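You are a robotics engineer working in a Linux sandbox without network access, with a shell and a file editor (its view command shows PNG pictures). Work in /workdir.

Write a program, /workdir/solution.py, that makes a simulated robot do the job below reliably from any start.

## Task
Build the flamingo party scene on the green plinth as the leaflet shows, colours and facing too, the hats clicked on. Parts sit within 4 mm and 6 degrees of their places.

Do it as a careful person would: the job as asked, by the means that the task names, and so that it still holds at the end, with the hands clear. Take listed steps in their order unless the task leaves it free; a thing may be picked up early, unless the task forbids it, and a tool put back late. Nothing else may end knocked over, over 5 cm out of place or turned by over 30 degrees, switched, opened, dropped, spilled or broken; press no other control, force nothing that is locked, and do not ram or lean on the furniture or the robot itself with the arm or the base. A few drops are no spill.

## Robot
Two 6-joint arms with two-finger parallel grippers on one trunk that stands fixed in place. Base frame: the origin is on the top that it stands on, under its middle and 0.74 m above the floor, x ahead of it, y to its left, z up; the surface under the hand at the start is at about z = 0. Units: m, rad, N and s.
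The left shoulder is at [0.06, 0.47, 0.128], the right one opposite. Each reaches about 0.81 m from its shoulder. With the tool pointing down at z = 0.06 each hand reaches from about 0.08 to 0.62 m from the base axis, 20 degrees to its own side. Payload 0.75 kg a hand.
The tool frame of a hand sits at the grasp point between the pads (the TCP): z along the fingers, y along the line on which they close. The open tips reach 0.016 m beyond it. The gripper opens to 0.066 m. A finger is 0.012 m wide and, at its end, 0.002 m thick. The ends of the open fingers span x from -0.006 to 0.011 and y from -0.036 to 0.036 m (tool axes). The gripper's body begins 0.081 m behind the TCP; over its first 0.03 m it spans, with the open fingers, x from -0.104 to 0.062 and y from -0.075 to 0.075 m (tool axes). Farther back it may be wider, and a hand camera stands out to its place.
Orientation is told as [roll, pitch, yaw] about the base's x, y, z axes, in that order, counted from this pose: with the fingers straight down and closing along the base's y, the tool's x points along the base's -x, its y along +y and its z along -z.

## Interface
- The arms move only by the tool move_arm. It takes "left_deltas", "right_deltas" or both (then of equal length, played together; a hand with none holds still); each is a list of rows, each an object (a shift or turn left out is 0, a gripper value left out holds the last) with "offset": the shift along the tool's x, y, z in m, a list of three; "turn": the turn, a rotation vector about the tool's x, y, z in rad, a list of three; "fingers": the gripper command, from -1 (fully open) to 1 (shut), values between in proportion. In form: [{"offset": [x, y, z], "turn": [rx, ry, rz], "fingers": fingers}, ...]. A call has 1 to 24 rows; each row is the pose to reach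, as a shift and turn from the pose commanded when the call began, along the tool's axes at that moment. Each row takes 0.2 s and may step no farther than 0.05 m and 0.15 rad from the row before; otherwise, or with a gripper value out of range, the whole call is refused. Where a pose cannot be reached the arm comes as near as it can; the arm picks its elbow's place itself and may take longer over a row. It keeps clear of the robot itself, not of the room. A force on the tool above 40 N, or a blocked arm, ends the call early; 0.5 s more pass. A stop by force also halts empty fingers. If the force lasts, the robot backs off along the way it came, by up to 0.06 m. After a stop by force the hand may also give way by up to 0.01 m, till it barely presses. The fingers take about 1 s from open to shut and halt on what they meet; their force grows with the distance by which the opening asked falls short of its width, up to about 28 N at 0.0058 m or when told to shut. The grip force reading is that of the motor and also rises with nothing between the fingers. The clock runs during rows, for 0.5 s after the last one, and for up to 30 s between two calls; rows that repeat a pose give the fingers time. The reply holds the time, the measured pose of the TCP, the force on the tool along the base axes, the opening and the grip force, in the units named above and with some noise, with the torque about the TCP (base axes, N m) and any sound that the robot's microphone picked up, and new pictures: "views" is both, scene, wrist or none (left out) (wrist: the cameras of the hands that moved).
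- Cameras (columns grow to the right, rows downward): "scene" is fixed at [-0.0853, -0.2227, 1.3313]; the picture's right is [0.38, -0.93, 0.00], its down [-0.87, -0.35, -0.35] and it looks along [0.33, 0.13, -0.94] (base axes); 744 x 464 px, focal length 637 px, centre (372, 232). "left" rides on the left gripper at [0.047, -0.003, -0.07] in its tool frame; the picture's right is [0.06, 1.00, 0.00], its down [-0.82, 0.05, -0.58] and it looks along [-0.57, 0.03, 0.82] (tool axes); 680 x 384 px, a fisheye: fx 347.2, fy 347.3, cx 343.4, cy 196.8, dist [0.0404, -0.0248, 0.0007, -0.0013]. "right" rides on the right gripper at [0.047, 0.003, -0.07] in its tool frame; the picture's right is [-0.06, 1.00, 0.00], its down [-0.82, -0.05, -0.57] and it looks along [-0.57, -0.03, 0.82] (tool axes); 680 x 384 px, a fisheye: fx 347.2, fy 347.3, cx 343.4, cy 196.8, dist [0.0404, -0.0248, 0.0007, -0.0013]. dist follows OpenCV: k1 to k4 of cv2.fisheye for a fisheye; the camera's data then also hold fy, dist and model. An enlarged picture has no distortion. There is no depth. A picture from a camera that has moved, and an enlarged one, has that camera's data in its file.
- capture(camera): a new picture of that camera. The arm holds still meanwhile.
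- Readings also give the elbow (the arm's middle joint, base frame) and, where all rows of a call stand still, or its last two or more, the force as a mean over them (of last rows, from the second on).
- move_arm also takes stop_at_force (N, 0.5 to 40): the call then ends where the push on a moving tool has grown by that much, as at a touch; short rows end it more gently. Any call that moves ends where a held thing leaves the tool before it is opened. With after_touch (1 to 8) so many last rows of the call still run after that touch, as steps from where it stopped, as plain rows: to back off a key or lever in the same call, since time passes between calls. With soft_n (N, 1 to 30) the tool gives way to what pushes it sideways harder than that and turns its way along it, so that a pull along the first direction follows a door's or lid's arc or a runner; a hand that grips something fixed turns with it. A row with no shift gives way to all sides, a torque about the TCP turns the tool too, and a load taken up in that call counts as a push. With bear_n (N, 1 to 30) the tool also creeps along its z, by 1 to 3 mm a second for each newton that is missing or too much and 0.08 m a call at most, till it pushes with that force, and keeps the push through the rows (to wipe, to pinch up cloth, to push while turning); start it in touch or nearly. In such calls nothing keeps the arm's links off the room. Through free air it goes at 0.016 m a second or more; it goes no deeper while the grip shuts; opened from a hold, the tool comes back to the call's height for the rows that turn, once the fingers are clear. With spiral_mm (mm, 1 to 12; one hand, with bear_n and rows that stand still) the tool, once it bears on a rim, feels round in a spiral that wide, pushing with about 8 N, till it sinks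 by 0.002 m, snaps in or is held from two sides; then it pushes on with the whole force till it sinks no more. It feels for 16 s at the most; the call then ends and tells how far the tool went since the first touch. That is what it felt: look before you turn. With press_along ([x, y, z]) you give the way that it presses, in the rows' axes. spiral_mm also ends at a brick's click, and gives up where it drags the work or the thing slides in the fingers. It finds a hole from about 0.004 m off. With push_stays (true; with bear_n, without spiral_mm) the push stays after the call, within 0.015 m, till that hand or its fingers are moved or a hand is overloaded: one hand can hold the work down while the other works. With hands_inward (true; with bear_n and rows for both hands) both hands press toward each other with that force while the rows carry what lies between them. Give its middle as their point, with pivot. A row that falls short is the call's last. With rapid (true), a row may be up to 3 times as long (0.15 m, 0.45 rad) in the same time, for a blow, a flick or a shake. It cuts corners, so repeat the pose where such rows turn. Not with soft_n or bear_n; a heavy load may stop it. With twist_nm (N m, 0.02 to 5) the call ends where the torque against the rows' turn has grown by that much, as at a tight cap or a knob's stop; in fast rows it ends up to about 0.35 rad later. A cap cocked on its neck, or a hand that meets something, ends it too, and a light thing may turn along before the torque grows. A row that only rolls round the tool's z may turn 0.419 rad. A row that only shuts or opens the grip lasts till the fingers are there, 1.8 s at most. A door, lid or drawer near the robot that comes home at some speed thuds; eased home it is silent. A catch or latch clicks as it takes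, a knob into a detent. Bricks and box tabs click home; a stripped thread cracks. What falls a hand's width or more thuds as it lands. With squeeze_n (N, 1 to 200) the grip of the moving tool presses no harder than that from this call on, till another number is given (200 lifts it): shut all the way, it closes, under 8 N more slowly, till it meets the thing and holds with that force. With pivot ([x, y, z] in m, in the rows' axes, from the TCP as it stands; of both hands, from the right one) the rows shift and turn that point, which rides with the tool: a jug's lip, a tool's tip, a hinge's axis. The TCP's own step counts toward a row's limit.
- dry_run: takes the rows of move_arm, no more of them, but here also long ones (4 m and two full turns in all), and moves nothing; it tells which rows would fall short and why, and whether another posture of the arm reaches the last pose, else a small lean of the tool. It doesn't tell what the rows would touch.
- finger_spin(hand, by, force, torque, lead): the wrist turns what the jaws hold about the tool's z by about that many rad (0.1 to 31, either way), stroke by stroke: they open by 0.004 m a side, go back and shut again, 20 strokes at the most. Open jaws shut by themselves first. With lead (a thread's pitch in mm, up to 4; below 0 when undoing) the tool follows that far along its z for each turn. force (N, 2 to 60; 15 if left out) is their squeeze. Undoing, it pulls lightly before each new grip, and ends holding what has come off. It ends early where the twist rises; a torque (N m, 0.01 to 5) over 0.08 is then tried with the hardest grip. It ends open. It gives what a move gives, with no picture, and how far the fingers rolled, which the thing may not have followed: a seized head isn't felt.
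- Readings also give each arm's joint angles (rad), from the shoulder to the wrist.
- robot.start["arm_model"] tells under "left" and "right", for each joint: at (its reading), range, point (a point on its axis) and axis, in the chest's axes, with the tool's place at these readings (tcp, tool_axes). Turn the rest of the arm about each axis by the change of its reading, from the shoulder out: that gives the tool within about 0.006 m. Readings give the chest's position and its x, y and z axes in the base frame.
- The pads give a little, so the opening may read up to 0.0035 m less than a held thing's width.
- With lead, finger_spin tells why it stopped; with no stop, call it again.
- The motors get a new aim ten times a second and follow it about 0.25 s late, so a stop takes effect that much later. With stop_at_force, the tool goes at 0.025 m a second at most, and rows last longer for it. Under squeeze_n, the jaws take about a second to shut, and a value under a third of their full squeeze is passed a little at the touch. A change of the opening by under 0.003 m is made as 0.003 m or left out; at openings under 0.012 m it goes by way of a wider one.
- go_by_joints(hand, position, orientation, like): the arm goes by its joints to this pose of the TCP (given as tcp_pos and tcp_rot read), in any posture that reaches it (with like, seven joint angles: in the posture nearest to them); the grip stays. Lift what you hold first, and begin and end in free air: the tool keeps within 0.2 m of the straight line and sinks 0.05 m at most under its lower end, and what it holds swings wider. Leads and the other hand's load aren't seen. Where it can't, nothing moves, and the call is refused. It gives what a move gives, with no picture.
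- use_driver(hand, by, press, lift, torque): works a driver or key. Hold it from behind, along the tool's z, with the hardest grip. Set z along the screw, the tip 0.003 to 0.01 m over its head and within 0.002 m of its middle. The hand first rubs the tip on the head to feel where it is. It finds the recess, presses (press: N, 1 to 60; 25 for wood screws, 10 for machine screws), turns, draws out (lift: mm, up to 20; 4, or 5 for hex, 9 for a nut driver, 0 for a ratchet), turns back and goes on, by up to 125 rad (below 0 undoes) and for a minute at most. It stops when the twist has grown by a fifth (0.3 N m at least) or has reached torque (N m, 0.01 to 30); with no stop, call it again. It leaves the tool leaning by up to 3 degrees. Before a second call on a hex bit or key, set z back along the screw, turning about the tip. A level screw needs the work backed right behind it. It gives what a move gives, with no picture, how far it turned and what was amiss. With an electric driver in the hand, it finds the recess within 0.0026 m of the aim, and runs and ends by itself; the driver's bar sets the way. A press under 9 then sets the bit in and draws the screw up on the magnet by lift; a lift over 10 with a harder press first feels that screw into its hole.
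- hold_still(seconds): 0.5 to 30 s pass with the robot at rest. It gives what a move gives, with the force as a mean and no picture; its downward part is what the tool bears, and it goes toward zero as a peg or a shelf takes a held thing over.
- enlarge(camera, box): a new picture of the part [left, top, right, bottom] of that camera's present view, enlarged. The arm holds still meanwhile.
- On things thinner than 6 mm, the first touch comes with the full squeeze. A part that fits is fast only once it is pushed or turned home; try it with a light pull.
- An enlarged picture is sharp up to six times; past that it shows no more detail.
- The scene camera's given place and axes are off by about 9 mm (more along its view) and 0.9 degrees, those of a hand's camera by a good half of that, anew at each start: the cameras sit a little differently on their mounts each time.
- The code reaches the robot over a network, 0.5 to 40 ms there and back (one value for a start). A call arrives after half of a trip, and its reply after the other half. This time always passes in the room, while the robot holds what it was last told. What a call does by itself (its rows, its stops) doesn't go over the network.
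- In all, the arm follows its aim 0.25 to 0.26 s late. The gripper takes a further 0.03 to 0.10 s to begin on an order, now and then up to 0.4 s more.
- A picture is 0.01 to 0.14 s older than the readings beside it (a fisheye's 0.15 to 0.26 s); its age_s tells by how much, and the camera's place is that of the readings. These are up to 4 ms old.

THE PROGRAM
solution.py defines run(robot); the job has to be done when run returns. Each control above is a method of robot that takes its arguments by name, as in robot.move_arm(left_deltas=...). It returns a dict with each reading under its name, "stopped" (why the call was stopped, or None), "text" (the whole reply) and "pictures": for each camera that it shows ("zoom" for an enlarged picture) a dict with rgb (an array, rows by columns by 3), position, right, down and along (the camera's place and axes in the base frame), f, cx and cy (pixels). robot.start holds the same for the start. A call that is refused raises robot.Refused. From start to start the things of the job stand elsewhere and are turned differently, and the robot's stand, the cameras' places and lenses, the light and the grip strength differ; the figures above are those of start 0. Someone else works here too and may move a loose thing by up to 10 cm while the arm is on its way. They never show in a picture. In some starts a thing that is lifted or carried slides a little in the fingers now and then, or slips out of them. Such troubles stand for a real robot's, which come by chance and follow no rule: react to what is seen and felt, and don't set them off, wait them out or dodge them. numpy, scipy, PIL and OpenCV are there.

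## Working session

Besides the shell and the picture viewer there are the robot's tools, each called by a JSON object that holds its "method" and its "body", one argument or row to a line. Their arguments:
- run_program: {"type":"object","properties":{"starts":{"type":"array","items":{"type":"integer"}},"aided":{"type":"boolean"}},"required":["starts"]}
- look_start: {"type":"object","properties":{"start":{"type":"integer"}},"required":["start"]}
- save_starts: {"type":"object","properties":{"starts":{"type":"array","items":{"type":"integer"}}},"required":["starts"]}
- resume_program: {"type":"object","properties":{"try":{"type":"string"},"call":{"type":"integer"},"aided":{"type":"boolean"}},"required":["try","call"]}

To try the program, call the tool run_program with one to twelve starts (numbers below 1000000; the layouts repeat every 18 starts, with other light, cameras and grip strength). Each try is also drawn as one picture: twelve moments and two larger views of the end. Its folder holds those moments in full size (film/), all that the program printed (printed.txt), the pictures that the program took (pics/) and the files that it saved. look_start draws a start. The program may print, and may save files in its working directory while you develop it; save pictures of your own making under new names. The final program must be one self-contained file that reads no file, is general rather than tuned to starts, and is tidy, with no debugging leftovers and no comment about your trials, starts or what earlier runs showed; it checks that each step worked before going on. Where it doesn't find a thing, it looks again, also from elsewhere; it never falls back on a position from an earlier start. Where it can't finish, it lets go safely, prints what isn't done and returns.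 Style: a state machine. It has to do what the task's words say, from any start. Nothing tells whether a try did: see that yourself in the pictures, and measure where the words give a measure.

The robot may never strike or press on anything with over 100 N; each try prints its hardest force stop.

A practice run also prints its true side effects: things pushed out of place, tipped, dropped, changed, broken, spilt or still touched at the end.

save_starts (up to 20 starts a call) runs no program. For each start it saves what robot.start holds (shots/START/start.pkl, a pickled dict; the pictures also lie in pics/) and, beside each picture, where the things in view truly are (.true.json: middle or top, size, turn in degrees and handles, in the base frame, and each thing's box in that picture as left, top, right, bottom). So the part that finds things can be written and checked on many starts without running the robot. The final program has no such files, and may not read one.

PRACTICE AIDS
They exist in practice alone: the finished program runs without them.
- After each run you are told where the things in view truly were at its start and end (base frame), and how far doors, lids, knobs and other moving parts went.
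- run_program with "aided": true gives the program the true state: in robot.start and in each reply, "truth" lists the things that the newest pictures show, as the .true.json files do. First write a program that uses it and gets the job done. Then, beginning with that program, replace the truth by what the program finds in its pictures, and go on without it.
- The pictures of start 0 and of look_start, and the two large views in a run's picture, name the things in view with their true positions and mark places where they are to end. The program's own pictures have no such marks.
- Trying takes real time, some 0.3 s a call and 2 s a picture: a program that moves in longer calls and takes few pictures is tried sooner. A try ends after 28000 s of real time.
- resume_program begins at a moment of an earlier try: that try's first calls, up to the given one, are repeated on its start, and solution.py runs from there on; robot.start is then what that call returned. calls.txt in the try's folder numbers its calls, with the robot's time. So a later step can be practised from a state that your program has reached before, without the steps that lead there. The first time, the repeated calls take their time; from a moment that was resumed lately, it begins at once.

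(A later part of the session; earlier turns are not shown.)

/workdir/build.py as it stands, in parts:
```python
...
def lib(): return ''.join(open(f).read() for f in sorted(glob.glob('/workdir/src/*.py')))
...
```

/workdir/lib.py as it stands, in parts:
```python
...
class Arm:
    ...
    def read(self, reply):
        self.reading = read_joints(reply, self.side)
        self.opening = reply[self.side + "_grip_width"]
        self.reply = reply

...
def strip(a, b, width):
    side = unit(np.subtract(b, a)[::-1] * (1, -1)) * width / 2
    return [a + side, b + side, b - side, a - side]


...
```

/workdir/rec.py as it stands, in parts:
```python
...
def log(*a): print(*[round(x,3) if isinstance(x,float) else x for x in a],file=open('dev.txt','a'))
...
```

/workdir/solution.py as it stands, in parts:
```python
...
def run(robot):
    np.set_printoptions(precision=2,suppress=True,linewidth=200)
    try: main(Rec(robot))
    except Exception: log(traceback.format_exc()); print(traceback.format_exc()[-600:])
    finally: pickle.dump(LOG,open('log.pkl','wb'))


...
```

```bash
cd /workdir && cat src/a_geometry.py src/b_kinematics.py exp/full.py rec.py build.py tools.py
```

```text
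import copy
import functools
import itertools
import re
from dataclasses import dataclass

import cv2
import numpy as np
from scipy import ndimage
from scipy.linalg import block_diag
from scipy.optimize import least_squares
from scipy.sparse.csgraph import dijkstra
from scipy.spatial.transform import Rotation

MM = 1e-3
DEG = np.pi / 180
X, Y, Z = np.eye(3)
inv = np.linalg.inv
norm = np.linalg.norm


class Setback(Exception):
    """A step did not work out. The message says why, the weight how much patience that costs."""

    def __init__(self, message, weight=1.0):
        super().__init__(message)
        self.weight = weight


# ---------------------------------------------------------------- geometry
# A pose is a 4x4 matrix. Most helpers also take stacks of poses or points.

def pose(position=(0, 0, 0), axes=np.eye(3)):
    position, axes = np.asarray(position, float), np.asarray(axes, float)
    T = np.zeros(np.broadcast_shapes(position.shape[:-1], axes.shape[:-2]) + (4, 4))
    T[..., :3, :3], T[..., :3, 3], T[..., 3, 3] = axes, position, 1
    return T


def turn(axis, angle):
    """The pose turned by angle about axis 0, 1 or 2."""
    T = pose(np.zeros(np.shape(angle) + (3,)))
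    i, j = (axis + 1) % 3, (axis + 2) % 3
    T[..., i, i] = T[..., j, j] = np.cos(angle)
    T[..., j, i], T[..., i, j] = np.sin(angle), -np.sin(angle)
    return T


def from_twist(twist):
    """The pose given by a shift and a rotation vector."""
    return pose(twist[..., :3], Rotation.from_rotvec(twist[..., 3:]).as_matrix())


def to_twist(T):
    return np.concatenate([T[..., :3, 3], Rotation.from_matrix(T[..., :3, :3]).as_rotvec()], -1)


def apply(T, points):
    return np.atleast_2d(points) @ np.swapaxes(T[..., :3, :3], -1, -2) + T[..., None, :3, 3]


def shifted(T, shift):
    return pose(shift) @ T


def unit(v):
    return v / (norm(v, axis=-1, keepdims=True) + 1e-12)


def frame(z, x_hint=X):
    """Axes with the given z, and with x as near to the hint as can be."""
    z = unit(np.asarray(z, float))
    y = unit(np.cross(z, np.asarray(x_hint) + [1e-7, 2e-7, 3e-7]))
    return np.stack([np.cross(y, z), y, z], -1)


def heading(azimuth, elevation=0.0):
    azimuth, elevation = np.broadcast_arrays(azimuth, elevation)
    return np.stack([np.cos(elevation) * np.cos(azimuth),
                     np.cos(elevation) * np.sin(azimuth), np.sin(elevation)], -1)


def off_line(points, a, b):
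    """How far the points are from the straight stretch between a and b."""
    along = np.sum((points - a) * (b - a), -1, keepdims=True) / np.sum((b - a) ** 2, -1, keepdims=True)
    return norm(points - a - along.clip(0, 1) * (b - a), axis=-1)


def combinations(*choices):
    """Every combination of the choices, as one flat array for each of them."""
    return [a.ravel() for a in np.meshgrid(*choices, indexing="ij")]


# An obstacle is a rounded box, kept as one row: centre, axes, half sizes, radius.

def box(T, half, radius=0.0):
    return np.r_[T[:3, 3], T[:3, :3].ravel(), half, radius][None]


def capsule(a, b, radius):
    a, b = np.asarray(a, float), np.asarray(b, float)
    return box(pose((a + b) / 2, frame(b - a + 1e-6 * Z)), (0, 0, norm(b - a) / 2), radius)


def moved(T, boxes):
    axes = T[:3, :3] @ boxes[:, 3:12].reshape(-1, 3, 3)
    return np.c_[apply(T, boxes[:, :3]), axes.reshape(-1, 9), boxes[:, 12:]]


def near(boxes, points, margin):
    """The obstacles that may come within the margin of the points."""
    extent = (np.abs(boxes[:, 3:12].reshape(-1, 3, 3)) @ boxes[:, 12:15, None])[..., 0] + boxes[:, 15:] + margin
    return boxes[((boxes[:, :3] + extent > points.min(0)) & (boxes[:, :3] - extent < points.max(0))).all(1)]


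def gaps(boxes, centres, radii=0.0, horizon=0.03):
    """Free distance around each ball, up to the horizon; below 0 inside an obstacle."""
    flat = centres.reshape(-1, 3).astype("f4")
    radii = np.broadcast_to(radii, centres.shape[:-1]).ravel().astype("f4")
    free = np.full(len(flat), horizon, "f4")
    reach = radii + horizon
    for row in near(boxes, flat, reach.max()).astype("f4") if len(flat) else ():
        local = np.abs(row[3:12].reshape(3, 3).T @ (flat - row[:3]).T) - row[12:15, None]
        depth = local.max(0)
        close = np.flatnonzero(depth < reach + row[15])
        if len(close):
            distance = norm(np.maximum(local[:, close], 0), axis=0) + np.minimum(depth[close], 0)
            free[close] = np.minimum(free[close], distance - row[15] - radii[close])
    return free.reshape(centres.shape[:-1])


def hidden(boxes, eyes, points):
    """Whether an obstacle stands between each eye and its point."""
    eyes, points = np.broadcast_arrays(eyes, points)
    start, end = eyes.reshape(-1, 3), points.reshape(-1, 3)
    blocked = np.zeros(len(start), bool)
    if len(start):
        boxes = near(boxes, np.r_[start, end], 0.0)
        axes, outer = boxes[:, 3:12].reshape(-1, 3, 3), (boxes[:, 12:15] + boxes[:, 15:])[:, None]
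        a, d = (start - boxes[:, None, :3]) @ axes, (end - start) @ axes + 1e-12
        middle, spread = -a / d, outer / np.abs(d)
        enter, leave = (middle - spread).max(2).clip(0), (middle + spread).min(2).clip(None, 1)
        b, r = np.nonzero(enter < leave)
        t = np.linspace(enter[b, r], leave[b, r], 7)[1:-1, :, None]
        outside = norm(np.maximum(np.abs(a[b, r] + t * d[b, r]) - boxes[b, 12:15], 0), axis=-1)
        blocked[r[outside.min(0) <= boxes[b, 15]]] = True
    return blocked.reshape(points.shape[:-1])


# -------------------------------------------------------------- kinematics
# Joints: waist, shoulder, elbow, forearm roll, wrist pitch, wrist roll.

SHOULDERS = {"left": np.array([0.06, 0.47, 0.128]), "right": np.array([0.06, -0.47, 0.128])}
UPPER_ARM, UPPER_BEND = np.hypot(0.3, 0.05955), np.arctan2(0.05955, 0.3)
FOREARM, HAND = 0.3, 0.1997
JOINTS_LOW = np.array([-2.9, -1.7, 0.45, -2.95, 0.25, -2.95])
JOINTS_HIGH = np.array([2.9, 1.16, 3.0, 2.95, 2.13, 2.95])
STIFFNESS = np.array([180, 220, 370, 59, 90, 10])      # N m per rad that a joint is off its aim
SHOULDER = np.eye(6)[1]
FINGERS_DOWN = np.diag([-1.0, 1.0, -1.0])
OPEN = 0.066


def forward(side, q):
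    """Elbow point, wrist point and tool pose for the joint angles."""
    q = np.moveaxis(np.asarray(q), -1, 0)
    waist = pose(SHOULDERS[side]) @ turn(2, q[0])
    elbow = waist @ turn(1, q[1] + UPPER_BEND) @ pose(UPPER_ARM * Z)
    wrist = elbow @ turn(1, q[2] - UPPER_BEND) @ pose(FOREARM * Z)
    tool = wrist @ turn(2, q[3]) @ turn(1, q[4]) @ turn(2, q[5]) @ pose(HAND * Z)
    return elbow[..., :3, 3], wrist[..., :3, 3], tool


def inverse(side, T):
    """Joint angles for the tool pose; out of reach, the elbow comes out beyond its limits."""
    w = T[..., :3, 3] - HAND * T[..., :3, 2] - SHOULDERS[side]
    waist = np.arctan2(w[..., 1], w[..., 0])
    cosine = (np.sum(w * w, -1) - UPPER_ARM ** 2 - FOREARM ** 2) / (2 * UPPER_ARM * FOREARM)
    bend = np.arccos(np.clip(cosine, -1, 1))
    lean = (np.arctan2(np.hypot(w[..., 0], w[..., 1]), w[..., 2])
            - np.arctan2(FOREARM * np.sin(bend), UPPER_ARM + FOREARM * np.cos(bend)))
    M = turn(1, -lean - bend) @ turn(2, -waist) @ T
    return np.stack([waist, lean - UPPER_BEND, bend + UPPER_BEND,
                     np.arctan2(M[..., 1, 2], M[..., 0, 2]), np.arccos(np.clip(M[..., 2, 2], -1, 1)),
                     np.arctan2(M[..., 2, 1], -M[..., 2, 0])], -1)


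def joint_room(q):
    """How far the nearest joint limit is."""
    return np.minimum(q - JOINTS_LOW, JOINTS_HIGH - q).min(-1)


def friction_lag(side, q, way):
    """How far a joint's aim lies beyond it after a move forward (way 1) or back (-1); 0 gives the middle."""
    _, wrist, tool = forward(side, q)
    reach = norm((0.6 * wrist + 0.4 * tool[..., :3, 3] - SHOULDERS[side])[..., :2], axis=-1)
    forth = (np.array([3.0, 6.0, 1.2, 4.5, 3.0, 4.5]) - np.multiply.outer(reach, 21 * SHOULDER)) / 1000
    back = -(np.array([3.0, 1.3, 13.5, 3.2, 4.2, 4.2]) + np.multiply.outer(reach, 86 * SHOULDER)) / 1000
    return (forth + back) / 2 + way * (forth - back) / 2


def rates(function, q):
    """How the function's values change with each joint."""
    values = function(q + 1e-6 * np.eye(7, 6, -1))
    return (values[1:] - values[0]).T / 1e-6


def read_joints(reply, side):
    """The joint angles, sharpened by the TCP's position, which is read more finely."""
    q = np.delete(reply[side + "_joint angles"], 2) * ([-1, 1, 1, -1, 1, -1] if side == "left" else 1)
    miss = reply[side + "_tcp_pos"] - forward(side, q)[2][:3, 3]
    return q + np.linalg.pinv(rates(lambda angles: forward(side, angles)[2][:, :3, 3], q), 0.02) @ miss


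# One finger, slice by slice: distance behind the TCP, its two edges along x, thickness (mm).
FINGER = np.array([[-16, -2.5, 8.5, 2], [0, -12, 12, 8], [22, -26, 17, 16], [33, -34, 25, 20],
                   [46, -34, 25, 25], [78, -34, 24, 25]]) * MM
# The rest of the hand as boxes in the tool frame: centre, half sizes, rounding (mm).
HAND_BODY = np.array([[-7, 0, -92, 29, 76, 14, 0], [47, 0, -81, 8, 8, 8, 8],
                      [-84, 0, -117, 24, 20, 16, 8], [-35, 0, -125, 30, 20, 15, 0],
                      [0, 0, -170, 0, 0, 40, 42]]) * MM
FINGER_BALLS = 66       # so many of the hand's balls, the first ones, are the fingers


def finger_slice(behind):
    return [np.interp(behind, FINGER[:, 0], FINGER[:, k]) for k in (1, 2, 3)]


@functools.cache
def hand_balls(opening):
    """Balls (x, y, z, radius) in the tool frame that stand for the hand, with more to spare farther back."""
    balls = []
    for behind in np.array([-15, -12, -8, -3, 3, 10, 18, 27, 38, 52, 68]) * MM:
        low, high, thickness = finger_slice(behind)
        r = thickness / 2 + 0.025 * (behind + 0.015)
        for x, sign in itertools.product(np.linspace(low + thickness / 2, high - thickness / 2, 3), (-1, 1)):
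            balls.append((x, sign * (opening / 2 + r), -behind, r))
    body = [(x, y, -91, 21) for x in (-22, 10) for y in np.linspace(-62, 62, 7)]
    body += [(47, 0, -81, 23)] + [(x, y, z, 23) for x, z in ((-98, -110), (-72, -126), (-76, -112)) for y in (-14, 14)]
    body += [(-45, 0, -120, 32), (0, 0, -135, 46), (0, 0, -170, 48), (0, 0, -205, 48)]
    return np.r_[balls, np.array(body) * MM]


def finger_boxes(opening):
    """The fingers as obstacles, in the tool frame."""
    boxes, ends = [], np.array([-16, -8, 0, 10, 22, 46, 78]) * MM
    for (a, b), sign in itertools.product(zip(ends, ends[1:]), (-1, 1)):
        low, high, thickness = finger_slice(0.3 * a + 0.7 * b)
        centre = ((low + high) / 2, sign * (opening + thickness) / 2, -(a + b) / 2)
        boxes.append(box(pose(centre), ((high - low) / 2, thickness / 2, (b - a) / 2)))
    return np.vstack(boxes)


def hand_boxes(opening):
    return np.vstack([finger_boxes(opening)] + [box(pose(row[:3]), row[3:6], row[6]) for row in HAND_BODY])


RESUME=None
def main(robot):
    if RESUME: job,name=restore(RESUME,robot);state=getattr(job,name);[a.read(robot.start) for a in job.arms]
    else: job=Job(robot);state=job.survey
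    total=0
    while state:
        try: state=step(job,state,robot)
        except Setback as s:
            log('!! SETBACK',s);total+=s.weight
            if job.scene is None or total>30: break
            job.part.setbacks+=2*s.weight;state=job.recover
            if job.part.setbacks>PATIENCE+6: break
    if job.scene: save((job,'choose',CALLS[0]),'s%04d_end.pkl'%CALLS[0]);print('undone',[str(p) for p in job.scene.parts if not p.seated],'setbacks %.1f'%total)
import pickle, time, traceback, copy, os
LOG=[];CALLS=[0]
def pack(o):
    o=dict(o)
    if 'pictures' in o: o['pictures']={c:{**p,'rgb':np.zeros(0)} for c,p in o['pictures'].items()}
    return o
class Rec:
    def __init__(s,r): s.r=r; s.start=r.start; s.Refused=r.Refused; s.tag=''
    def __getattr__(s,n):
        def f(**kw):
            CALLS[0]+=1
            o=getattr(s.r,n)(**kw); LOG.append((n,kw,pack(o),s.tag)); s.t=o.get('t',s.__dict__.get('t',0)); return o
        return f
def log(*a): print(*[round(x,3) if isinstance(x,float) else x for x in a],file=open('dev.txt','a'))
class Pk(pickle.Pickler):
    def persistent_id(s,o):
        if isinstance(o,Rec): return ('robot',)
        if isinstance(o,type) and globals().get(o.__name__) is o and o.__module__==Rec.__module__: return ('class',o.__name__)
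    def reducer_override(s,o):
        if type(o).__module__==Rec.__module__ and not isinstance(o,type):
            d=dict(o.__dict__)
            if isinstance(o,View):
                d['lens']={**d['lens'],'rgb':cv2.imencode('.jpg',np.ascontiguousarray(d['lens']['rgb'],'u1'),[1,97])[1]};del d['rgb'],d['paints']
            if isinstance(o,Arm): d['reply']=pack(d['reply']);d['lens']={**d['lens'],'rgb':np.zeros(d['lens']['rgb'].shape[:2]+(0,))}
            return object.__new__,(type(o),),d
        return NotImplemented
def save(o,f):
    with open(f,'wb') as h: Pk(h).dump(o)
def restore(f,robot):
    class U(pickle.Unpickler):
        def persistent_load(s,p): return robot if p[0]=='robot' else globals()[p[1]]
    job,name,calls=U(open(f,'rb')).load()
    for v in job.views: v.lens['rgb']=cv2.imdecode(v.lens['rgb'],1);v.develop()
    for p,n in zip(job.scene.parts,kit()): p.shape,p.seat,p.colour=n.shape,n.seat,n.colour
    CALLS[0]=calls
    return job,name
def step(job,state,robot):
    """runs one state, logging and saving"""
    robot.tag=state.__name__;t=time.process_time()
    if job.scene is not None: save((job,state.__name__,CALLS[0]),'s%04d_%s.pkl'%(CALLS[0],state.__name__))
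    log('==',CALLS[0],state.__name__,job.part,'t=%.0f cpu=%.0f'%(robot.__dict__.get('t',0),t))
    return state()
def run(robot):
    np.set_printoptions(precision=2,suppress=True,linewidth=200)
    try: main(Rec(robot))
    except Exception: log(traceback.format_exc()); print(traceback.format_exc()[-600:])
    finally: pickle.dump(LOG,open('log.pkl','wb'))
import glob,sys,re
def lib(): return ''.join(open(f).read() for f in sorted(glob.glob('/workdir/src/*.py')))
if __name__=='__main__':
    open('/workdir/lib.py','w').write(lib())
    if len(sys.argv)>1:
        if sys.argv[1]=='final': text=re.sub(r'(?m)^ *log\(.*\n','',lib()).rstrip()+'\n'
        else: text=lib().rstrip()+'\n\n\n'+open('/workdir/rec.py').read()+'\n\n'+open(sys.argv[1]).read()
        open('/workdir/solution.py','w').write(text)
import sys,pickle,glob,json,time,os; sys.path.insert(0,'/workdir')
import build; open('/workdir/lib.py','w').write(build.lib()); exec(compile(build.lib(),'/workdir/lib.py','exec'))
os.path.exists('/workdir/viz/a.png') and os.remove('/workdir/viz/a.png')
np.set_printoptions(precision=2,suppress=True,linewidth=200)
def unpack(o):
    o=dict(o)
    if 'pictures' in o: o['pictures']={c:{**p,'rgb':cv2.imdecode(p['rgb'],1) if p['rgb'].ndim<3 else p['rgb']} for c,p in o['pictures'].items()}
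    return o
def load(d): return [(n,k,unpack(o),t) for n,k,o,t in pickle.load(open(d+'/log.pkl','rb'))]
class Fake:
    Refused=KeyError
    def __init__(s,start): s.start=start
def arms_of(start):
    r=Fake(start);A={n:Arm(r,n) for n in SHOULDERS};A['left'].other=A['right'];A['right'].other=A['left'];return A
def tile(ims,cols,w=None,f='viz/a.png'):
    ims=[np.clip(i,0,255).astype('u1') for i in ims]
    if w: ims=[cv2.resize(i,(w,int(i.shape[0]*w/i.shape[1])),interpolation=cv2.INTER_AREA if w<i.shape[1] else cv2.INTER_CUBIC) for i in ims]
    H=max(i.shape[0] for i in ims);W=max(i.shape[1] for i in ims)
    ims=[np.pad(i,((0,H-i.shape[0]),(0,W-i.shape[1]),(0,0))) for i in ims]
    while len(ims)%cols: ims.append(ims[0]*0)
    cv2.imwrite('/workdir/'+f,np.vstack([np.hstack(ims[i:i+cols]) for i in range(0,len(ims),cols)])[:,:,::-1])
def sdir(i): return '/workdir/runs/%s_start%d'%('012' if i<3 else '013' if i<15 else '014',i)
def survey(i):
    L=load(sdir(i));A=arms_of(L[0][2]);V=[];truth={}
    for n,k,o,t in L:
        for a in A.values(): a.read(o) if 'left_tcp_pos' in o else 0
        if t=='view':
            for c,p in o['pictures'].items(): V.append(View(A[c],p))
        for th in o.get('truth',[]): truth[(th['name'],tuple(np.round(th['centre'],2)))]=th
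    return A,V,list(truth.values())
def calibrated(i):
    A,V,truth=survey(i);f='/workdir/cache/cal%d.pkl'%i
    if not os.path.exists(f):
        os.makedirs('/workdir/cache',exist_ok=True);P=calibrate(list(A.values()),V)
        pickle.dump((P,{n:(a.offsets,a.mount,a.base,a.blind,a.gains) for n,a in A.items()}),open(f,'wb'))
    P,C=pickle.load(open(f,'rb'))
    for n,a in A.items(): a.offsets,a.mount,a.base,a.blind,a.gains=C[n]
    for v in V: v.place();v.develop()
    return A,V,P,truth
def mosaic(V,O,U,W,ur,wr,s=1.):
    w,u=np.meshgrid(np.arange(wr[1],wr[0],-s),np.arange(ur[0],ur[1],s),indexing='ij')
    Xs=O+(u[...,None]*U+w[...,None]*W)*MM;st=[]
    for v in V:
        c=v.sample(v.project(Xs));c[~v.covers(Xs)|(norm(Xs-v.eye,axis=-1)>.5)]=np.nan;st.append(c.astype('f2'))
    st=np.sort(np.array(st),0);n=np.isfinite(st).sum(0)
    return np.nan_to_num(np.take_along_axis(st,(np.maximum(n-1,0)//2)[None],0)[0].astype('f4'))
def grid(im,ur,wr,s,g=10,lab=2):
    im=np.ascontiguousarray(np.clip(im,0,255).astype('u1'));ov=im.copy()
    for a in range(int(np.ceil(ur[0]/g))*g,int(ur[1])+1,g):
        x=int(round((a-ur[0])/s));cv2.line(ov,(x,0),(x,9999),(0,255,255),1)
        if a%(lab*g)==0:[cv2.putText(i,str(a),(x+1,12),0,.4,(255,0,0)) for i in (im,ov)]
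    for a in range(int(np.ceil(wr[0]/g))*g,int(wr[1])+1,g):
        y=int(round((wr[1]-a)/s));cv2.line(ov,(0,y),(9999,y),(0,255,255),1)
        if a%(lab*g)==0:[cv2.putText(i,str(a),(1,y-1),0,.4,(255,0,0)) for i in (im,ov)]
    return cv2.addWeighted(im,.75,ov,.25,0)
def rect(V,O,U,W,ur,wr,s,g=10,gam=1): return grid(255*(mosaic(V,np.array(O),np.array(U),np.array(W),ur,wr,s)/255)**gam,ur,wr,s,g)
def zooms(d,A): return [View(A[k['camera']],o['pictures']['zoom']) for n,k,o,t in load(d) if n=='enlarge']

import copy
def scene_of(i,fresh=False):
    A,V,P,tr=calibrated(i);f='/workdir/cache/scene%d.pkl'%i
    if fresh or not os.path.exists(f):
        S=Scene(P,V);pickle.dump({k:v for k,v in S.__dict__.items() if k!='parts'},open(f,'wb'))
    S=Scene.__new__(Scene);S.__dict__.update(pickle.load(open(f,'rb')));S.parts=kit()
    g='/workdir/cache/parts%d.pkl'%i
    if os.path.exists(g):
        for p,T in zip(S.parts,pickle.load(open(g,'rb'))): p.T=T
    return A,V,S,tr
def overlay(v,parts,crop=None,size=300,T=None):
    """draws outlines; crop=(point,half metres)"""
    im=v.rgb;o=np.zeros(2);k=1.
    if crop is not None:
        c=v.project(crop[0]);h=crop[1]/v.pixel_size(crop[0]);o=c-h;k=size/(2*h)
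        im=cv2.warpAffine(im,np.array([[k,0,-k*o[0]],[0,k,-k*o[1]]]),(size,size),flags=cv2.INTER_CUBIC)
    im=im.copy()
    for p in parts:
        if p.T is None and T is None: continue
        pts=outline(p.shape,p.T if T is None else T,v,4/k)[0]
        for u in (v.project(pts)-o)*k:
            if abs(u).max()<5000: cv2.circle(im,(int(u[0]*8),int(u[1]*8)),7,(255,0,0) if p.colour in('teal','blue','beige','purple') else (0,0,255),-1,cv2.LINE_AA,3)
    return im[::-1,::-1]
exec(compile(open('/workdir/rec.py').read(),'/workdir/rec.py','exec'))
def rundir(n,s=None): return sorted(glob.glob('/workdir/runs/%03d_start%s*'%(n,'' if s is None else s)),key=len)[0]
def calls(d): return pickle.load(open(d+'/log.pkl','rb'))
def state(d,call,name='*'): return restore(sorted(glob.glob('%s/s%04d_%s.pkl'%(d,call,name)),key=os.path.getmtime)[0],None)[0]
def views_in(d,job,lo,hi):
    """views rebuilt from the pictures of this try's own calls lo..hi (1-based index in log.pkl)"""
    V=[];L=calls(d);A={a.side:a for a in job.arms};files=[f for f in sorted(glob.glob(d+'/pics/*.png'),key=lambda f:int(os.path.basename(f).split('_')[0])) if int(os.path.basename(f).split('_')[0])>0]
    files=files[len(files)-sum(len(o.get('pictures',{})) for n,k,o,t in L):];j=0
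    for i,(n,k,o,t) in enumerate(L,1):
        if 'left_tcp_pos' in o and i<=hi:
            for a in job.arms: a.read(o)
        for c,p in o.get('pictures',{}).items():
            f=files[j];j+=1
            if lo<=i<=hi and k['camera']!='scene': V.append(View(A[k['camera']],{**p,'rgb':cv2.imread(f)[:,:,::-1]}))
    return V
def draw_rims(v,S,im=None):
    im=v.rgb.copy() if im is None else im
    for u in v.project(apply(S.plinth,RIMS)):
        if abs(u).max()<5000: cv2.circle(im,(int(u[0]*8),int(u[1]*8)),7,(255,0,255),-1,cv2.LINE_AA,3)
    return im
def show(job,parts=None,views=None,rims=True):
    ims=[]
    for v in views or job.views:
        im=np.ascontiguousarray(overlay(v,parts or [job.part])[::-1,::-1])
        ims.append((draw_rims(v,job.scene,im) if rims else im)[::-1,::-1])
    return ims
def after(run,s,call,name='recover'):
    """the first saved state of that name after the call"""
    f=[x for x in sorted(glob.glob(rundir(run,s)+'/s*_%s.pkl'%name)) if int(os.path.basename(x)[1:5])>call][0]
    return restore(f,None)[0]
def log(*a): print(*[round(x,3) if isinstance(x,float) else x for x in a])
```

```bash
cd /workdir && cat src/c_camera.py src/e_plinth.py; cat plan_test.py loc_test.py sb.py lg.py st.py; ls runs | tail -20; df -h . | tail -1
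```

```text
# ----------------------------------------------------------------- cameras

def camera_pose(picture):
    u, _, v = np.linalg.svd(np.c_[picture["right"], picture["down"], picture["along"]])
    return pose(picture["position"], u @ v)


def to_pixels(lens, points):
    """Pixels of points given in the camera's own frame."""
    if "dist" not in lens:
        return lens["f"] * points[..., :2] / np.maximum(points[..., 2:], 1e-3) + [lens["cx"], lens["cy"]]
    r = norm(points[..., :2], axis=-1) + 1e-12
    angle = np.arctan2(r, points[..., 2])
    bent = angle * np.polyval([*lens["dist"][::-1], 1], np.minimum(angle, 1.3) ** 2)
    return (bent / r)[..., None] * points[..., :2] * [lens["f"], lens["fy"]] + [lens["cx"], lens["cy"]]


def to_rays(lens, pixels):
    """Directions in the camera's own frame that the pixels look along."""
    d = (np.asarray(pixels, float) - [lens["cx"], lens["cy"]]) / [lens["f"], lens.get("fy", lens["f"])]
    if "dist" in lens:
        angle = bent = norm(d, axis=-1) + 1e-12
        for _ in range(5):
            angle = bent / np.polyval([*lens["dist"][::-1], 1], angle ** 2)
        d = d * (np.tan(angle) / bent)[..., None]
    return unit(np.concatenate([d, np.ones(d.shape[:-1] + (1,))], -1))


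# Paints: range of hue (degrees), range of saturation, range of brightness.
PAINTS = {"yellow": (39, 68, 0.48, 1, 55, 999), "teal": (150, 197, 0.36, 1, 35, 999),
          "purple": (248, 305, 0.27, 1, 40, 999), "pink": (312, 365, 0.3, 1, 55, 999),
          "orange": (5, 35, 0.5, 1, 55, 999), "blue": (200, 242, 0.4, 1, 45, 999),
          "green": (76, 138, 0.2, 1, 45, 999), "wood": (18, 48, 0.22, 0.5, 65, 999),
          "pale": (5, 365, 0, 0.3, 75, 999), "white": (5, 365, 0, 0.24, 105, 999),
          "dark": (5, 365, 0, 0.3, 0, 100)}


def paint_table():
    """For each colour a number with one bit for each of the paints that it may be."""
    colours = np.stack(combinations(*[np.arange(1.5, 256, 4)] * 3), -1).astype("f4")
    hue, saturation, brightness = cv2.cvtColor(colours[:, None], cv2.COLOR_RGB2HSV)[:, 0].T
    hue = np.where(hue < 5, hue + 360, hue)
    bits = np.zeros(len(hue), "u2")
    for i, (h0, h1, s0, s1, b0, b1) in enumerate(PAINTS.values()):
        bits[(hue >= h0) & (hue <= h1) & (saturation >= s0) & (saturation <= s1)
             & (brightness >= b0) & (brightness <= b1)] |= 1 << i
    return bits.reshape(64, 64, 64)


PAINT_TABLE = paint_table()


def paints_of(rgb):
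    return PAINT_TABLE[tuple(np.moveaxis(rgb.astype("u1") // 4, -1, 0))]


def bit(paint):
    return 1 << list(PAINTS).index(paint)


def is_paint(rgb, paint):
    return paints_of(rgb) & bit(paint) > 0


def white_balance(pictures):
    """Gains for red, green and blue that turn the bright, nearly grey things in the pictures grey."""
    rgb = np.reshape([picture[::4, ::4] for picture in pictures], (-1, 3)).astype("f4")
    brightest = rgb.max(1)
    rgb = rgb[(brightest > np.percentile(brightest, 70)) & (rgb.min(1) > 0.74 * brightest) & (brightest < 254)]
    return np.array([205, 204, 200]) / np.median(rgb, 0) if len(rgb) > 500 else np.ones(3)


class View:
    """A picture from a hand's camera. Its pose follows that arm's latest calibration."""

    def __init__(self, arm, picture):
        self.arm, self.lens = arm, picture
        self.size = np.array(np.shape(picture["rgb"])[1::-1])
        self.reading = inverse(arm.side, camera_pose(picture) @ inv(arm.given_mount))
        self.robot_boxes, self.other_tool = arm.other.boxes(), arm.other.tool
        if arm.opening < OPEN - 3 * MM:
            self.robot_boxes = np.r_[self.robot_boxes, moved(arm.tool, finger_boxes(arm.opening))]
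        self.play = 1 * MM      # how far things may lie from where this view shows them
        self.place()
        self.develop()

    def place(self):
        self.T = self.arm.tool_at(self.reading + self.arm.offsets) @ self.arm.mount

    def develop(self):
        self.rgb = np.clip(self.lens["rgb"] * self.arm.gains.astype("f4"), 0, 255).astype("u1")
        self.paints = paints_of(cv2.blur(self.rgb, (3, 3)) if self.lens["f"] > 600 else self.rgb)

    def carried(self, tool):
        """This view, moved along with the other hand to that tool pose."""
        view = copy.copy(self)
        view.T = tool @ inv(self.other_tool) @ self.T
        return view

    @property
    def eye(self):
        return self.T[:3, 3]

    def project(self, points, T=None):
        T = self.T if T is None else T
        return to_pixels(self.lens, (points - T[:3, 3]) @ T[:3, :3])

    def rays(self, pixels):
        return to_rays(self.lens, pixels) @ self.T[:3, :3].T

    def at_height(self, pixels, z):
        rays = self.rays(pixels)
        return self.eye + rays * (z - self.eye[2]) / np.minimum(rays[..., 2:], -1e-3)

    def pixel_size(self, points):
        return norm(points - self.eye, axis=-1) / self.lens["f"]

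    def inside(self, pixels, border=2):
        return ((pixels > border) & (pixels < self.size - 1 - border)).all(-1)

    def covers(self, points, T=None):
        """Whether the points are in the picture and not behind the hand's own open fingers."""
        T = self.T if T is None else T
        return self.inside(self.project(points, T)) & self.arm.in_sight((points - T[:3, 3]) @ T[:3, :3])

    def sees(self, points, obstacles):
        return self.covers(points) & ~hidden(np.r_[obstacles, self.robot_boxes], self.eye, points)

    def lookup(self, points, image):
        """The image's values where the points show."""
        pixels = np.round(self.project(points)).astype(int).clip(0, self.size - 1)
        return image[pixels[..., 1], pixels[..., 0]]

    def sample(self, pixels):
        flat = pixels.reshape(-1, 2).astype("f4")
        rows = np.pad(flat, ((0, -len(flat) % 256 or 256), (0, 0))).reshape(-1, 256, 2)
        values = cv2.remap(self.rgb, rows, None, cv2.INTER_LINEAR, borderMode=cv2.BORDER_REPLICATE)
        return values.reshape(-1, 3)[:len(flat)].reshape(pixels.shape[:-1] + (3,)).astype("f4")


# --------------------------------------------- the plinth, and calibration on it
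# Plinth frame: middle of its top, x to its back, y to the left as seen from its front.

PLINTH_HALF = np.array([62, 126]) * MM
PLINTH_TOP = 26 * MM
SLOTS = np.array([[-46, 62, 2.4, 15.5], [-46, -62, 2.4, 15.5], [-18, 0, 2.4, 15.5], [12, 36, 2.4, 15.5],
                  [12, -34, 2.4, 15.5], [46, 0, 2.4, 50.5], [-46, 17, 8.75, 8.75], [-46, -17, 8.75, 8.75]]) * MM
HOLES = np.array([[-26, 110], [-2, 82], [-2, -82], [-26, -110], [22, 112], [44, 85], [44, -85], [22, -112]]) * MM
HOLE_RADIUS = 2.9 * MM
# The corners at the open fingers' ends that a hand's own camera sees, in the tool frame.
FINGER_CORNERS = np.array([[7.8, -33.3, 16], [-2, -33.3, 16], [7.8, 33.3, 16], [-2, 33.3, 16]]) * MM


def plinth_rims():
    """Points on the rims of the plinth's top, with the directions that lead onto the top."""
    points, onto = [], []
    for x, y, *half in np.r_[SLOTS, [[0, 0, *PLINTH_HALF]]]:
        outer = half[0] == PLINTH_HALF[0]
        for k, sign in itertools.product((0, 1), (-1, 1)):
            count = 20 // (k + 1) if outer else int(np.clip(half[1 - k] / (0.7 * MM), 6, 32))
            across, along = np.eye(3)[k] * sign, np.eye(3)[1 - k]
            for t in np.linspace(-1, 1, count + 2)[1:-1]:
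                points.append([x, y, 0] + across * half[k] + along * t * half[1 - k])
                onto.append(-across if outer else across)
    for (x, y), outward in itertools.product(HOLES, heading(np.arange(24) * 15 * DEG)):
        points.append([x, y, 0] + HOLE_RADIUS * outward)
        onto.append(outward)
    return np.array(points), np.array(onto)


RIMS, ONTO_TOP = plinth_rims()


def scan_lines(view, pixels, normals, reach):
    """The colours along each pixel's normal, at half-pixel steps."""
    steps = np.arange(-reach - 3, reach + 3.1, 0.5)
    along = normals[:, None, ::-1] * [1, -1]
    line = pixels[:, None] + steps[:, None] * normals[:, None]
    return steps, sum(view.sample(line + k * along) for k in (-0.7, 0, 0.7)) / 3


def strongest(steps, strength, score):
    """Where along each line the score peaks, to a fraction of a step, and that step's index."""
    i = np.argmax(score[:, 6:-6], 1) + 6
    a, b, c = (strength[np.arange(len(i)), i + k] for k in (-1, 0, 1))
    return steps[i] + 0.5 * np.clip(0.5 * (a - c) / np.minimum(a - 2 * b + c, -1e-9), -1, 1), i, (b >= a) & (b >= c)


def image_normals(view, points, tangents, outward, T=None):
    pixels = view.project(points, T)
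    normals = unit((view.project(points + 1e-4 * tangents, T) - pixels)[:, ::-1] * [1, -1])
    side = np.sum((view.project(points + 1e-4 * outward, T) - pixels) * normals, 1)
    return pixels, normals * np.where(side < 0, -1, 1)[:, None]


def find_rims(view, T, reach, usable):
    """The rims as seen by a camera at about T in the plinth frame."""
    points, onto = RIMS[usable], ONTO_TOP[usable]
    pixels, normals = image_normals(view, points, np.cross(onto, Z), onto, T)
    steps, colours = scan_lines(view, pixels, normals, reach)
    rise = 2 * ndimage.gaussian_filter1d(colours[..., 1], 1.5, axis=1, order=1)
    green = is_paint(colours, "green")
    shift, i, peaked = strongest(steps, rise, rise * np.roll(green, -4, 1))
    n = np.arange(len(i))
    good = peaked & (rise[n, i] > 4) & green[n, i + 4] & view.inside(pixels, reach + 3)
    return points[good], (pixels + shift[:, None] * normals)[good], normals[good]


def robust_fit(residuals, size, scale, prior=None, rounds=4):
    """Small parameters that null the residuals; also their information and the residuals left."""
    x = np.zeros(size)
    prior = prior or (lambda v: v)
    for _ in range(rounds):
        r, p = residuals(x), prior(x)
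        J = np.stack([residuals(x + d) - r for d in 1e-6 * np.eye(size)], 1) / 1e-6
        P = np.stack([prior(x + d) - p for d in 1e-6 * np.eye(size)], 1) / 1e-6
        weighted = J.T / (scale ** 2 + r ** 2)
        information = weighted @ J + P.T @ P
        x = x - np.linalg.solve(information, weighted @ r + P.T @ p)
    return x, information, residuals(x)


def fit_camera(view, T, reaches, usable, slack):
    """Refines the camera's pose T in the plinth frame; slack is how far off that may be."""
    guess = T
    for reach in reaches:
        points, pixels, normals = find_rims(view, T, reach, usable)
        x, information, left = robust_fit(
            lambda v: np.sum((view.project(points, T @ from_twist(v)) - pixels) * normals, 1), 6, reach / 5,
            lambda v: to_twist(inv(guess) @ T @ from_twist(v)) / slack)
        T = T @ from_twist(x)
    return T, information, int(np.sum(np.abs(left) < 0.35 * reach))


def top_map(view, T, half=(0.13, 0.19)):
    """The view redrawn in the plane z = 0 as seen from T, one pixel to a millimetre."""
    x, y = np.meshgrid(*(np.arange(-h, h, MM) for h in half), indexing="ij")
    pixels = view.project(np.dstack([x, y, 0 * x]), T)
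    return view.sample(pixels) * view.inside(pixels, 0)[..., None]


def match_openings(view, T):
    """Pairs the dark spots in the green with the plinth's openings: a score and a better T."""
    rgb = top_map(view, T)
    green = is_paint(rgb, "green")
    if green.sum() < 8000:
        return 0, T
    green &= rgb[..., 1] > 0.75 * np.median(rgb[green, 1])
    contours, tree = cv2.findContours(green.astype("u1"), cv2.RETR_CCOMP, cv2.CHAIN_APPROX_NONE)
    spots = np.array([c[:, 0, ::-1].mean(0) - np.array(green.shape) / 2 for c, links in zip(contours, tree[0])
                      if links[3] >= 0 and cv2.contourArea(c) > 15]).reshape(-1, 2)[:40] * MM
    if len(spots) < 6:
        return 0, T
    model = np.r_[SLOTS[:, :2], HOLES]
    turned = model @ turn(2, np.arange(-0.14, 0.15, 0.02))[:, :2, :2]
    offsets = spots[:, None] - turned[:, None]
    best, distances = 0, None
    for offset in offsets:
        trials = norm(offset - offset.reshape(-1, 1, 1, 2), axis=-1)
        scores = np.exp(-(trials.min(2) / (5 * MM)) ** 2).sum(1)
        if scores.max() > best:
            best, distances = scores.max(), trials[scores.argmax()]
    paired = distances.min(1) < 9 * MM
    points = np.pad(model[distances.argmin(1)[paired]], ((0, 0), (0, 1)))
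    pixels = view.project(np.pad(spots[paired], ((0, 0), (0, 1))), T)
    x = robust_fit(lambda v: (view.project(points, T @ from_twist(v)) - pixels).ravel(), 6, 2.0,
                   lambda v: v / 0.04, rounds=8)[0]
    return best, T @ from_twist(x)


def rough_plinth(views):
    """The plinth's pose from the green patches of its size; its front shows in its openings."""
    found = []
    for view in views:
        green = (view.paints & bit("green") > 0).astype("u1")
        contours = cv2.findContours(green, cv2.RETR_EXTERNAL, cv2.CHAIN_APPROX_NONE)[0]
        for contour in sorted(contours, key=len)[-3:]:
            outline = view.at_height(contour[:, 0], PLINTH_TOP)[:, :2].astype("f4")
            middle, size, angle = cv2.minAreaRect(outline)
            misfit = norm(np.sort(size) - 2 * PLINTH_HALF)
            found.append((misfit, middle, (angle + 90 * (size[0] > size[1])) * DEG, view))
    found = [f for f in sorted(found, key=lambda f: f[0])[:3] if f[0] < 0.05]
    if not found:
        raise Setback("the green plinth was not seen")
    guesses = [pose((*middle, PLINTH_TOP)) @ turn(2, angle + flip)
               for _, middle, angle, _ in found for flip in (0, np.pi)]
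    return max(guesses, key=lambda P: sum(match_openings(f[3], inv(P) @ f[3].T)[0] for f in found))


def find_fingers(arm, views):
    """The fingers are what stays dark in all of a hand's views. Gives FINGER_CORNERS' pixels."""
    brightest = np.max([view.rgb[..., 0] for view in views if view.arm is arm], 0).astype("f4")
    arm.blind = cv2.dilate((brightest < np.percentile(brightest, [10, 85]).mean()).astype("u1"), np.ones((5, 5)))
    large = cv2.resize(brightest, None, fx=4, fy=4, interpolation=cv2.INTER_CUBIC)
    expected = to_pixels(arm.lens, apply(inv(arm.mount), FINGER_CORNERS)).reshape(2, 2, 2)
    corners = []
    for (u, v), inward in zip((4 * expected.mean(1)).astype(int), (1, -1)):
        patch = large[v - 240:v + 240, u - 280:u + 280]
        labels = ndimage.label(patch < np.percentile(patch, [3, 60]).mean())[0]
        spots = np.argwhere(labels == np.bincount(labels[labels > 0]).argmax())[:, ::-1] + [u - 280, v - 240]
        for direction in ((0.7 * inward, -0.7), (inward, 0.07)):
            corners.append((spots[np.argsort(spots @ direction)[-6:]].mean(0) + 0.5) / 4 - 0.5)
    return np.array(corners)


def calibrate(arms, views):
    """Finds the arms' joint offsets, camera mounts and bases, and the plinth's pose, from the views."""
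    for arm in arms:
        arm.gains = white_balance([view.lens["rgb"] for view in views if view.arm is arm])
    for view in views:
        view.develop()
    first = rough_plinth(views)
    corners = {arm: find_fingers(arm, views) for arm in arms}
    per_arm = np.r_[15, 8, 8, 40, 30, 40, [4] * 3, [6] * 3, 1.5, 1.5, 1, 6, 6, 1]
    spread = np.r_[per_arm, per_arm, 50, 50, 0.3, 0.3, 0.3, 200] / 1000
    sightings = []

    def adopt(x):
        for arm, own in zip(arms, x[:-6].reshape(2, 3, 6)):
            foot = pose(SHOULDERS[arm.side])
            arm.offsets, arm.mount = own[0], arm.given_mount @ from_twist(own[1])
            arm.base = foot @ from_twist(own[2]) @ inv(foot)
        return first @ from_twist(x[-6:])

    def residuals(x):
        plinth = adopt(x)
        result = [x / spread]
        for arm in arms:
            result.append(2 * (to_pixels(arm.lens, apply(inv(arm.mount), FINGER_CORNERS)) - corners[arm]).ravel())
            own = [s for s in sightings if s[0].arm is arm]
            if own:
                cameras = arm.tool_at([s[0].reading + arm.offsets for s in own]) @ arm.mount
                errors = to_twist(inv(plinth @ [s[1] for s in own]) @ cameras)
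                result += [s[2] @ error for s, error in zip(own, errors)]
        return np.concatenate(result)

    x = np.zeros(len(spread))
    for rough in (True, False):
        plinth, sightings = adopt(x), []
        for view in views:
            view.place()
            T = inv(plinth) @ view.T
            score, T = match_openings(view, T) if rough else (np.inf, T)
            if score > 5:
                T, information, count = fit_camera(view, T, (4, 3, 2), view.covers(RIMS, T), 0.02)
                if count > 200:
                    doubt = inv(information) + np.diag(np.repeat([0.2 * MM, 0.0006], 3) ** 2)
                    sightings.append((view, T, inv(np.linalg.cholesky(doubt))))
        x = least_squares(residuals, x, loss="soft_l1", f_scale=2, x_scale=spread, max_nfev=25).x
    if min(sum(s[0].arm is arm for s in sightings) for arm in arms) < 4:
        raise Setback("the plinth was seen too seldom to calibrate on")
    plinth = adopt(x)
    for view in views:
        view.place()
    return plinth


from tools import *
def desc(g,T):
    z=g.G[:3,2];return '%s w%.0f at%s a%.0f c%.1f'%(g.arm.side[0],g.width*1000,np.round(apply(g.G,[.0025,0,.016])[0,1:]*1000),np.degrees(np.arccos(-z[2])),g.cost)
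for i in map(int,sys.argv[1:]):
    A,V,S,tr=scene_of(i);arms=list(A.values())
    for a in arms: a.reading=rest_joints(a)-a.offsets
    out=[];t0=time.time()
    for p in S.parts:
        if p.T is None: out.append('%s MISSING'%p)
        else:
            ob=S.obstacles(p);g=direct_grip(S,p,arms,ob)
            if g is None:
                t=time.time();r=indirect_grip(S,p,arms,ob);t=time.time()-t
                if r is None: out.append('%s NO GRIP at %s'%(p,p.heart))
                else:
                    p.T=r[1];g=direct_grip(S,p,arms,ob);out.append('%s VIA %s (%.0fs) %s then %s'%(p,desc(r[0],0),t,r[1][:2,3],g and desc(g,0)))
            elif g.cost>8 or os.environ.get('ALL'): out.append('%s %s'%(p,desc(g,0)))
        p.T=S.goal(p);p.seated=True
    print(i,'%.0fs'%(time.time()-t0),' | '.join(out),flush=True)
from tools import *
import tools
SC={}
def lg(*a):
    if a[0]=='found': SC[a[1]]=a[2]
tools.log=lg
run=int(sys.argv[1])
for s in map(int,sys.argv[2:]):
    fs=sorted(glob.glob(rundir(run,s)+'/s0*.pkl'),key=os.path.getmtime);out=[]
    for a,b in zip(fs,fs[1:]):
        if 'locate' in a and a[-15:-10]!=b[-15:-10] and int(os.path.basename(b)[1:5])-int(os.path.basename(a)[1:5])>3:
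            j0=restore(a,None)[0];j=restore(b,None)[0];old=j.part.T;j.part.T=j0.part.T;SC.clear()
            j.scene.find([j.part],j.views);p=j.part;nm=os.path.basename(a)[2:5]+p.colour[:2]+p.shape.kind[:2].upper()
            if p.T is None: out.append(nm+' NONE');continue
            d=1000*norm(apply(p.T,p.shape.heart)-apply(j0.part.T if old is None else old,p.shape.heart));sc=SC[str(p)]
            if sc<.6 or d>1.5 or old is None or p.shape.kind=='backdrop': out.append('%s s%.2f d%.1f%s'%(nm,sc,d,'*' if old is None else ''))
    print(s,' | '.join(out),flush=True)
import sys,glob,re,collections
run=int(sys.argv[1])
for d in sorted(glob.glob('runs/%03d_start*'%run),key=lambda d:int(d.split('start')[1])):
    if len(sys.argv)>2 and d.split('start')[1] not in sys.argv[2:]: continue
    out=[];last=None
    for l in open(d+'/dev.txt'):
        if l.startswith('=='): last=l.split()
        if l.startswith('!!'):
            m=(last[2],re.sub(r'\(the readings.*|; the commanded.*','',l[11:].strip())[:110])
            if out and out[-1][1]==m: out[-1][2]+=1
            else: out.append([last[1],m,1])
    print('---',d)
    for c,m,n in out: print('  ',c,m[0],'|',m[1].replace('the ',''),'x%d'%n if n>1 else '')
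import sys,re
run,s,lo,hi=map(int,sys.argv[1:5]);on=False
for l in open('runs/%03d_start%d/dev.txt'%(run,s)):
    if l.startswith('=='): on=lo<=int(l.split()[1])<=hi;l=re.sub(r' cpu=.*','',l)
    if on and (len(sys.argv)>5 or not l.startswith('   hover')): print(re.sub(r' +',' ',l.rstrip())[:210])
import sys,glob,re,collections,numpy as np
S=collections.defaultdict(list)
for run in sys.argv[1:]:
  for d in glob.glob('runs/%03d_start*'%int(run)):
    part=None;n=collections.Counter();last=None
    for l in open(d+'/dev.txt'):
        if l.startswith('=='):
            w=l.split();part=' '.join(w[3:-2])
        if l.startswith('  touch'):
            k=l.split(']')[0]
            if k!=last: n[part]+=1
            last=k
        if l.startswith('  push') and n[part]: S[part.split()[-1] if 'balloon' not in part else ' '.join(part.split()[1:])].append(n.pop(part))
for k,v in S.items(): print(k,len(v),dict(sorted(collections.Counter(v).items())))
016_start0
016_start1
017_start0
018_start0
019_start0
020_start0
021_start0
021_start2
021_start4
021_start7
022_start4
023_start0
024_start0
024_start1
024_start2
024_start3
024_start4
024_start5
024_start6
024_start7
/dev/vda        252G  5.3G   76G   7% /
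```

```bash
cd /workdir && cat > lint.py <<'EOF'
import ast,builtins,symtable,sys,re,collections
src=open(sys.argv[1] if len(sys.argv)>1 else 'lib.py').read()
top=symtable.symtable(src,'x','exec');G={s.get_name() for s in top.get_symbols() if s.is_assigned() or s.is_imported() or s.is_namespace()}
used=set()
def walk(t):
    for s in t.get_symbols():
        if s.is_referenced() and (s.is_global() or t is top):
            used.add(s.get_name())
            if s.get_name() not in G and not hasattr(builtins,s.get_name()) and s.get_name()!='log': print('undefined',s.get_name(),t.get_name(),t.get_lineno())
    for c in t.get_children(): walk(c)
walk(top);print('unused globals',sorted(G-used))
tree=ast.parse(src);attrs=collections.Counter();defs=set()
for n in ast.walk(tree):
    if isinstance(n,ast.Attribute):
        if isinstance(n.ctx,ast.Store): defs.add(n.attr)
        else: attrs[n.attr]+=1
    if isinstance(n,ast.ClassDef):
        for b in n.body:
            if isinstance(b,ast.FunctionDef): defs.add(b.name)
            if isinstance(b,ast.AnnAssign): defs.add(b.target.id)
print('unused attrs',sorted(d for d in defs if d not in attrs and not d.startswith('__')))
import numpy,cv2,scipy.ndimage,itertools
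from scipy.spatial.transform import Rotation
known=set().union(*(dir(o) for o in (numpy,numpy.ndarray,numpy.linalg,numpy.random.Generator,numpy.random,numpy.add,cv2,scipy.ndimage,itertools,Rotation,list,dict,str,re)))
print('unknown attrs',sorted(a for a in attrs if a not in defs and a not in known))
print('long lines',[i+1 for i,l in enumerate(src.split('\n')) if len(l)>120 and not l.strip().startswith('log(')])
EOF
python3 lint.py
```

```text
unused globals ['run']
unused attrs ['girth']
unknown attrs ['Refused', 'cache', 'capture', 'enlarge', 'start', 'x']
long lines [846, 853, 884, 1201, 1320, 1430, 1990]
```

```bash
cd /workdir
python3 build.py exp/full.py && tail -15 solution.py && free -m | head -2
```

```text
RESUME=None
def main(robot):
    if RESUME: job,name=restore(RESUME,robot);state=getattr(job,name);[a.read(robot.start) for a in job.arms]
    else: job=Job(robot);state=job.survey
    while state:
        try: state=step(job,state,robot)
        except Setback as s:
            log('!! SETBACK',s);state=job.after(s)
        except (ValueError, IndexError, cv2.error) as e:
            log('!! SETBACK EXC',repr(e),traceback.format_exc());state=job.after(Setback(f"a reckoning failed: {e}"))
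        if job.setbacks>25 and state and not job.finishing: state=job.finish
    if job.scene: save((job,'choose',CALLS[0]),'s%04d_end.pkl'%CALLS[0]);log('END setbacks %.1f'%job.setbacks)
    job.report()
               total        used        free      shared  buff/cache   available
Mem:            3984         299        3761          13          96        3685
```

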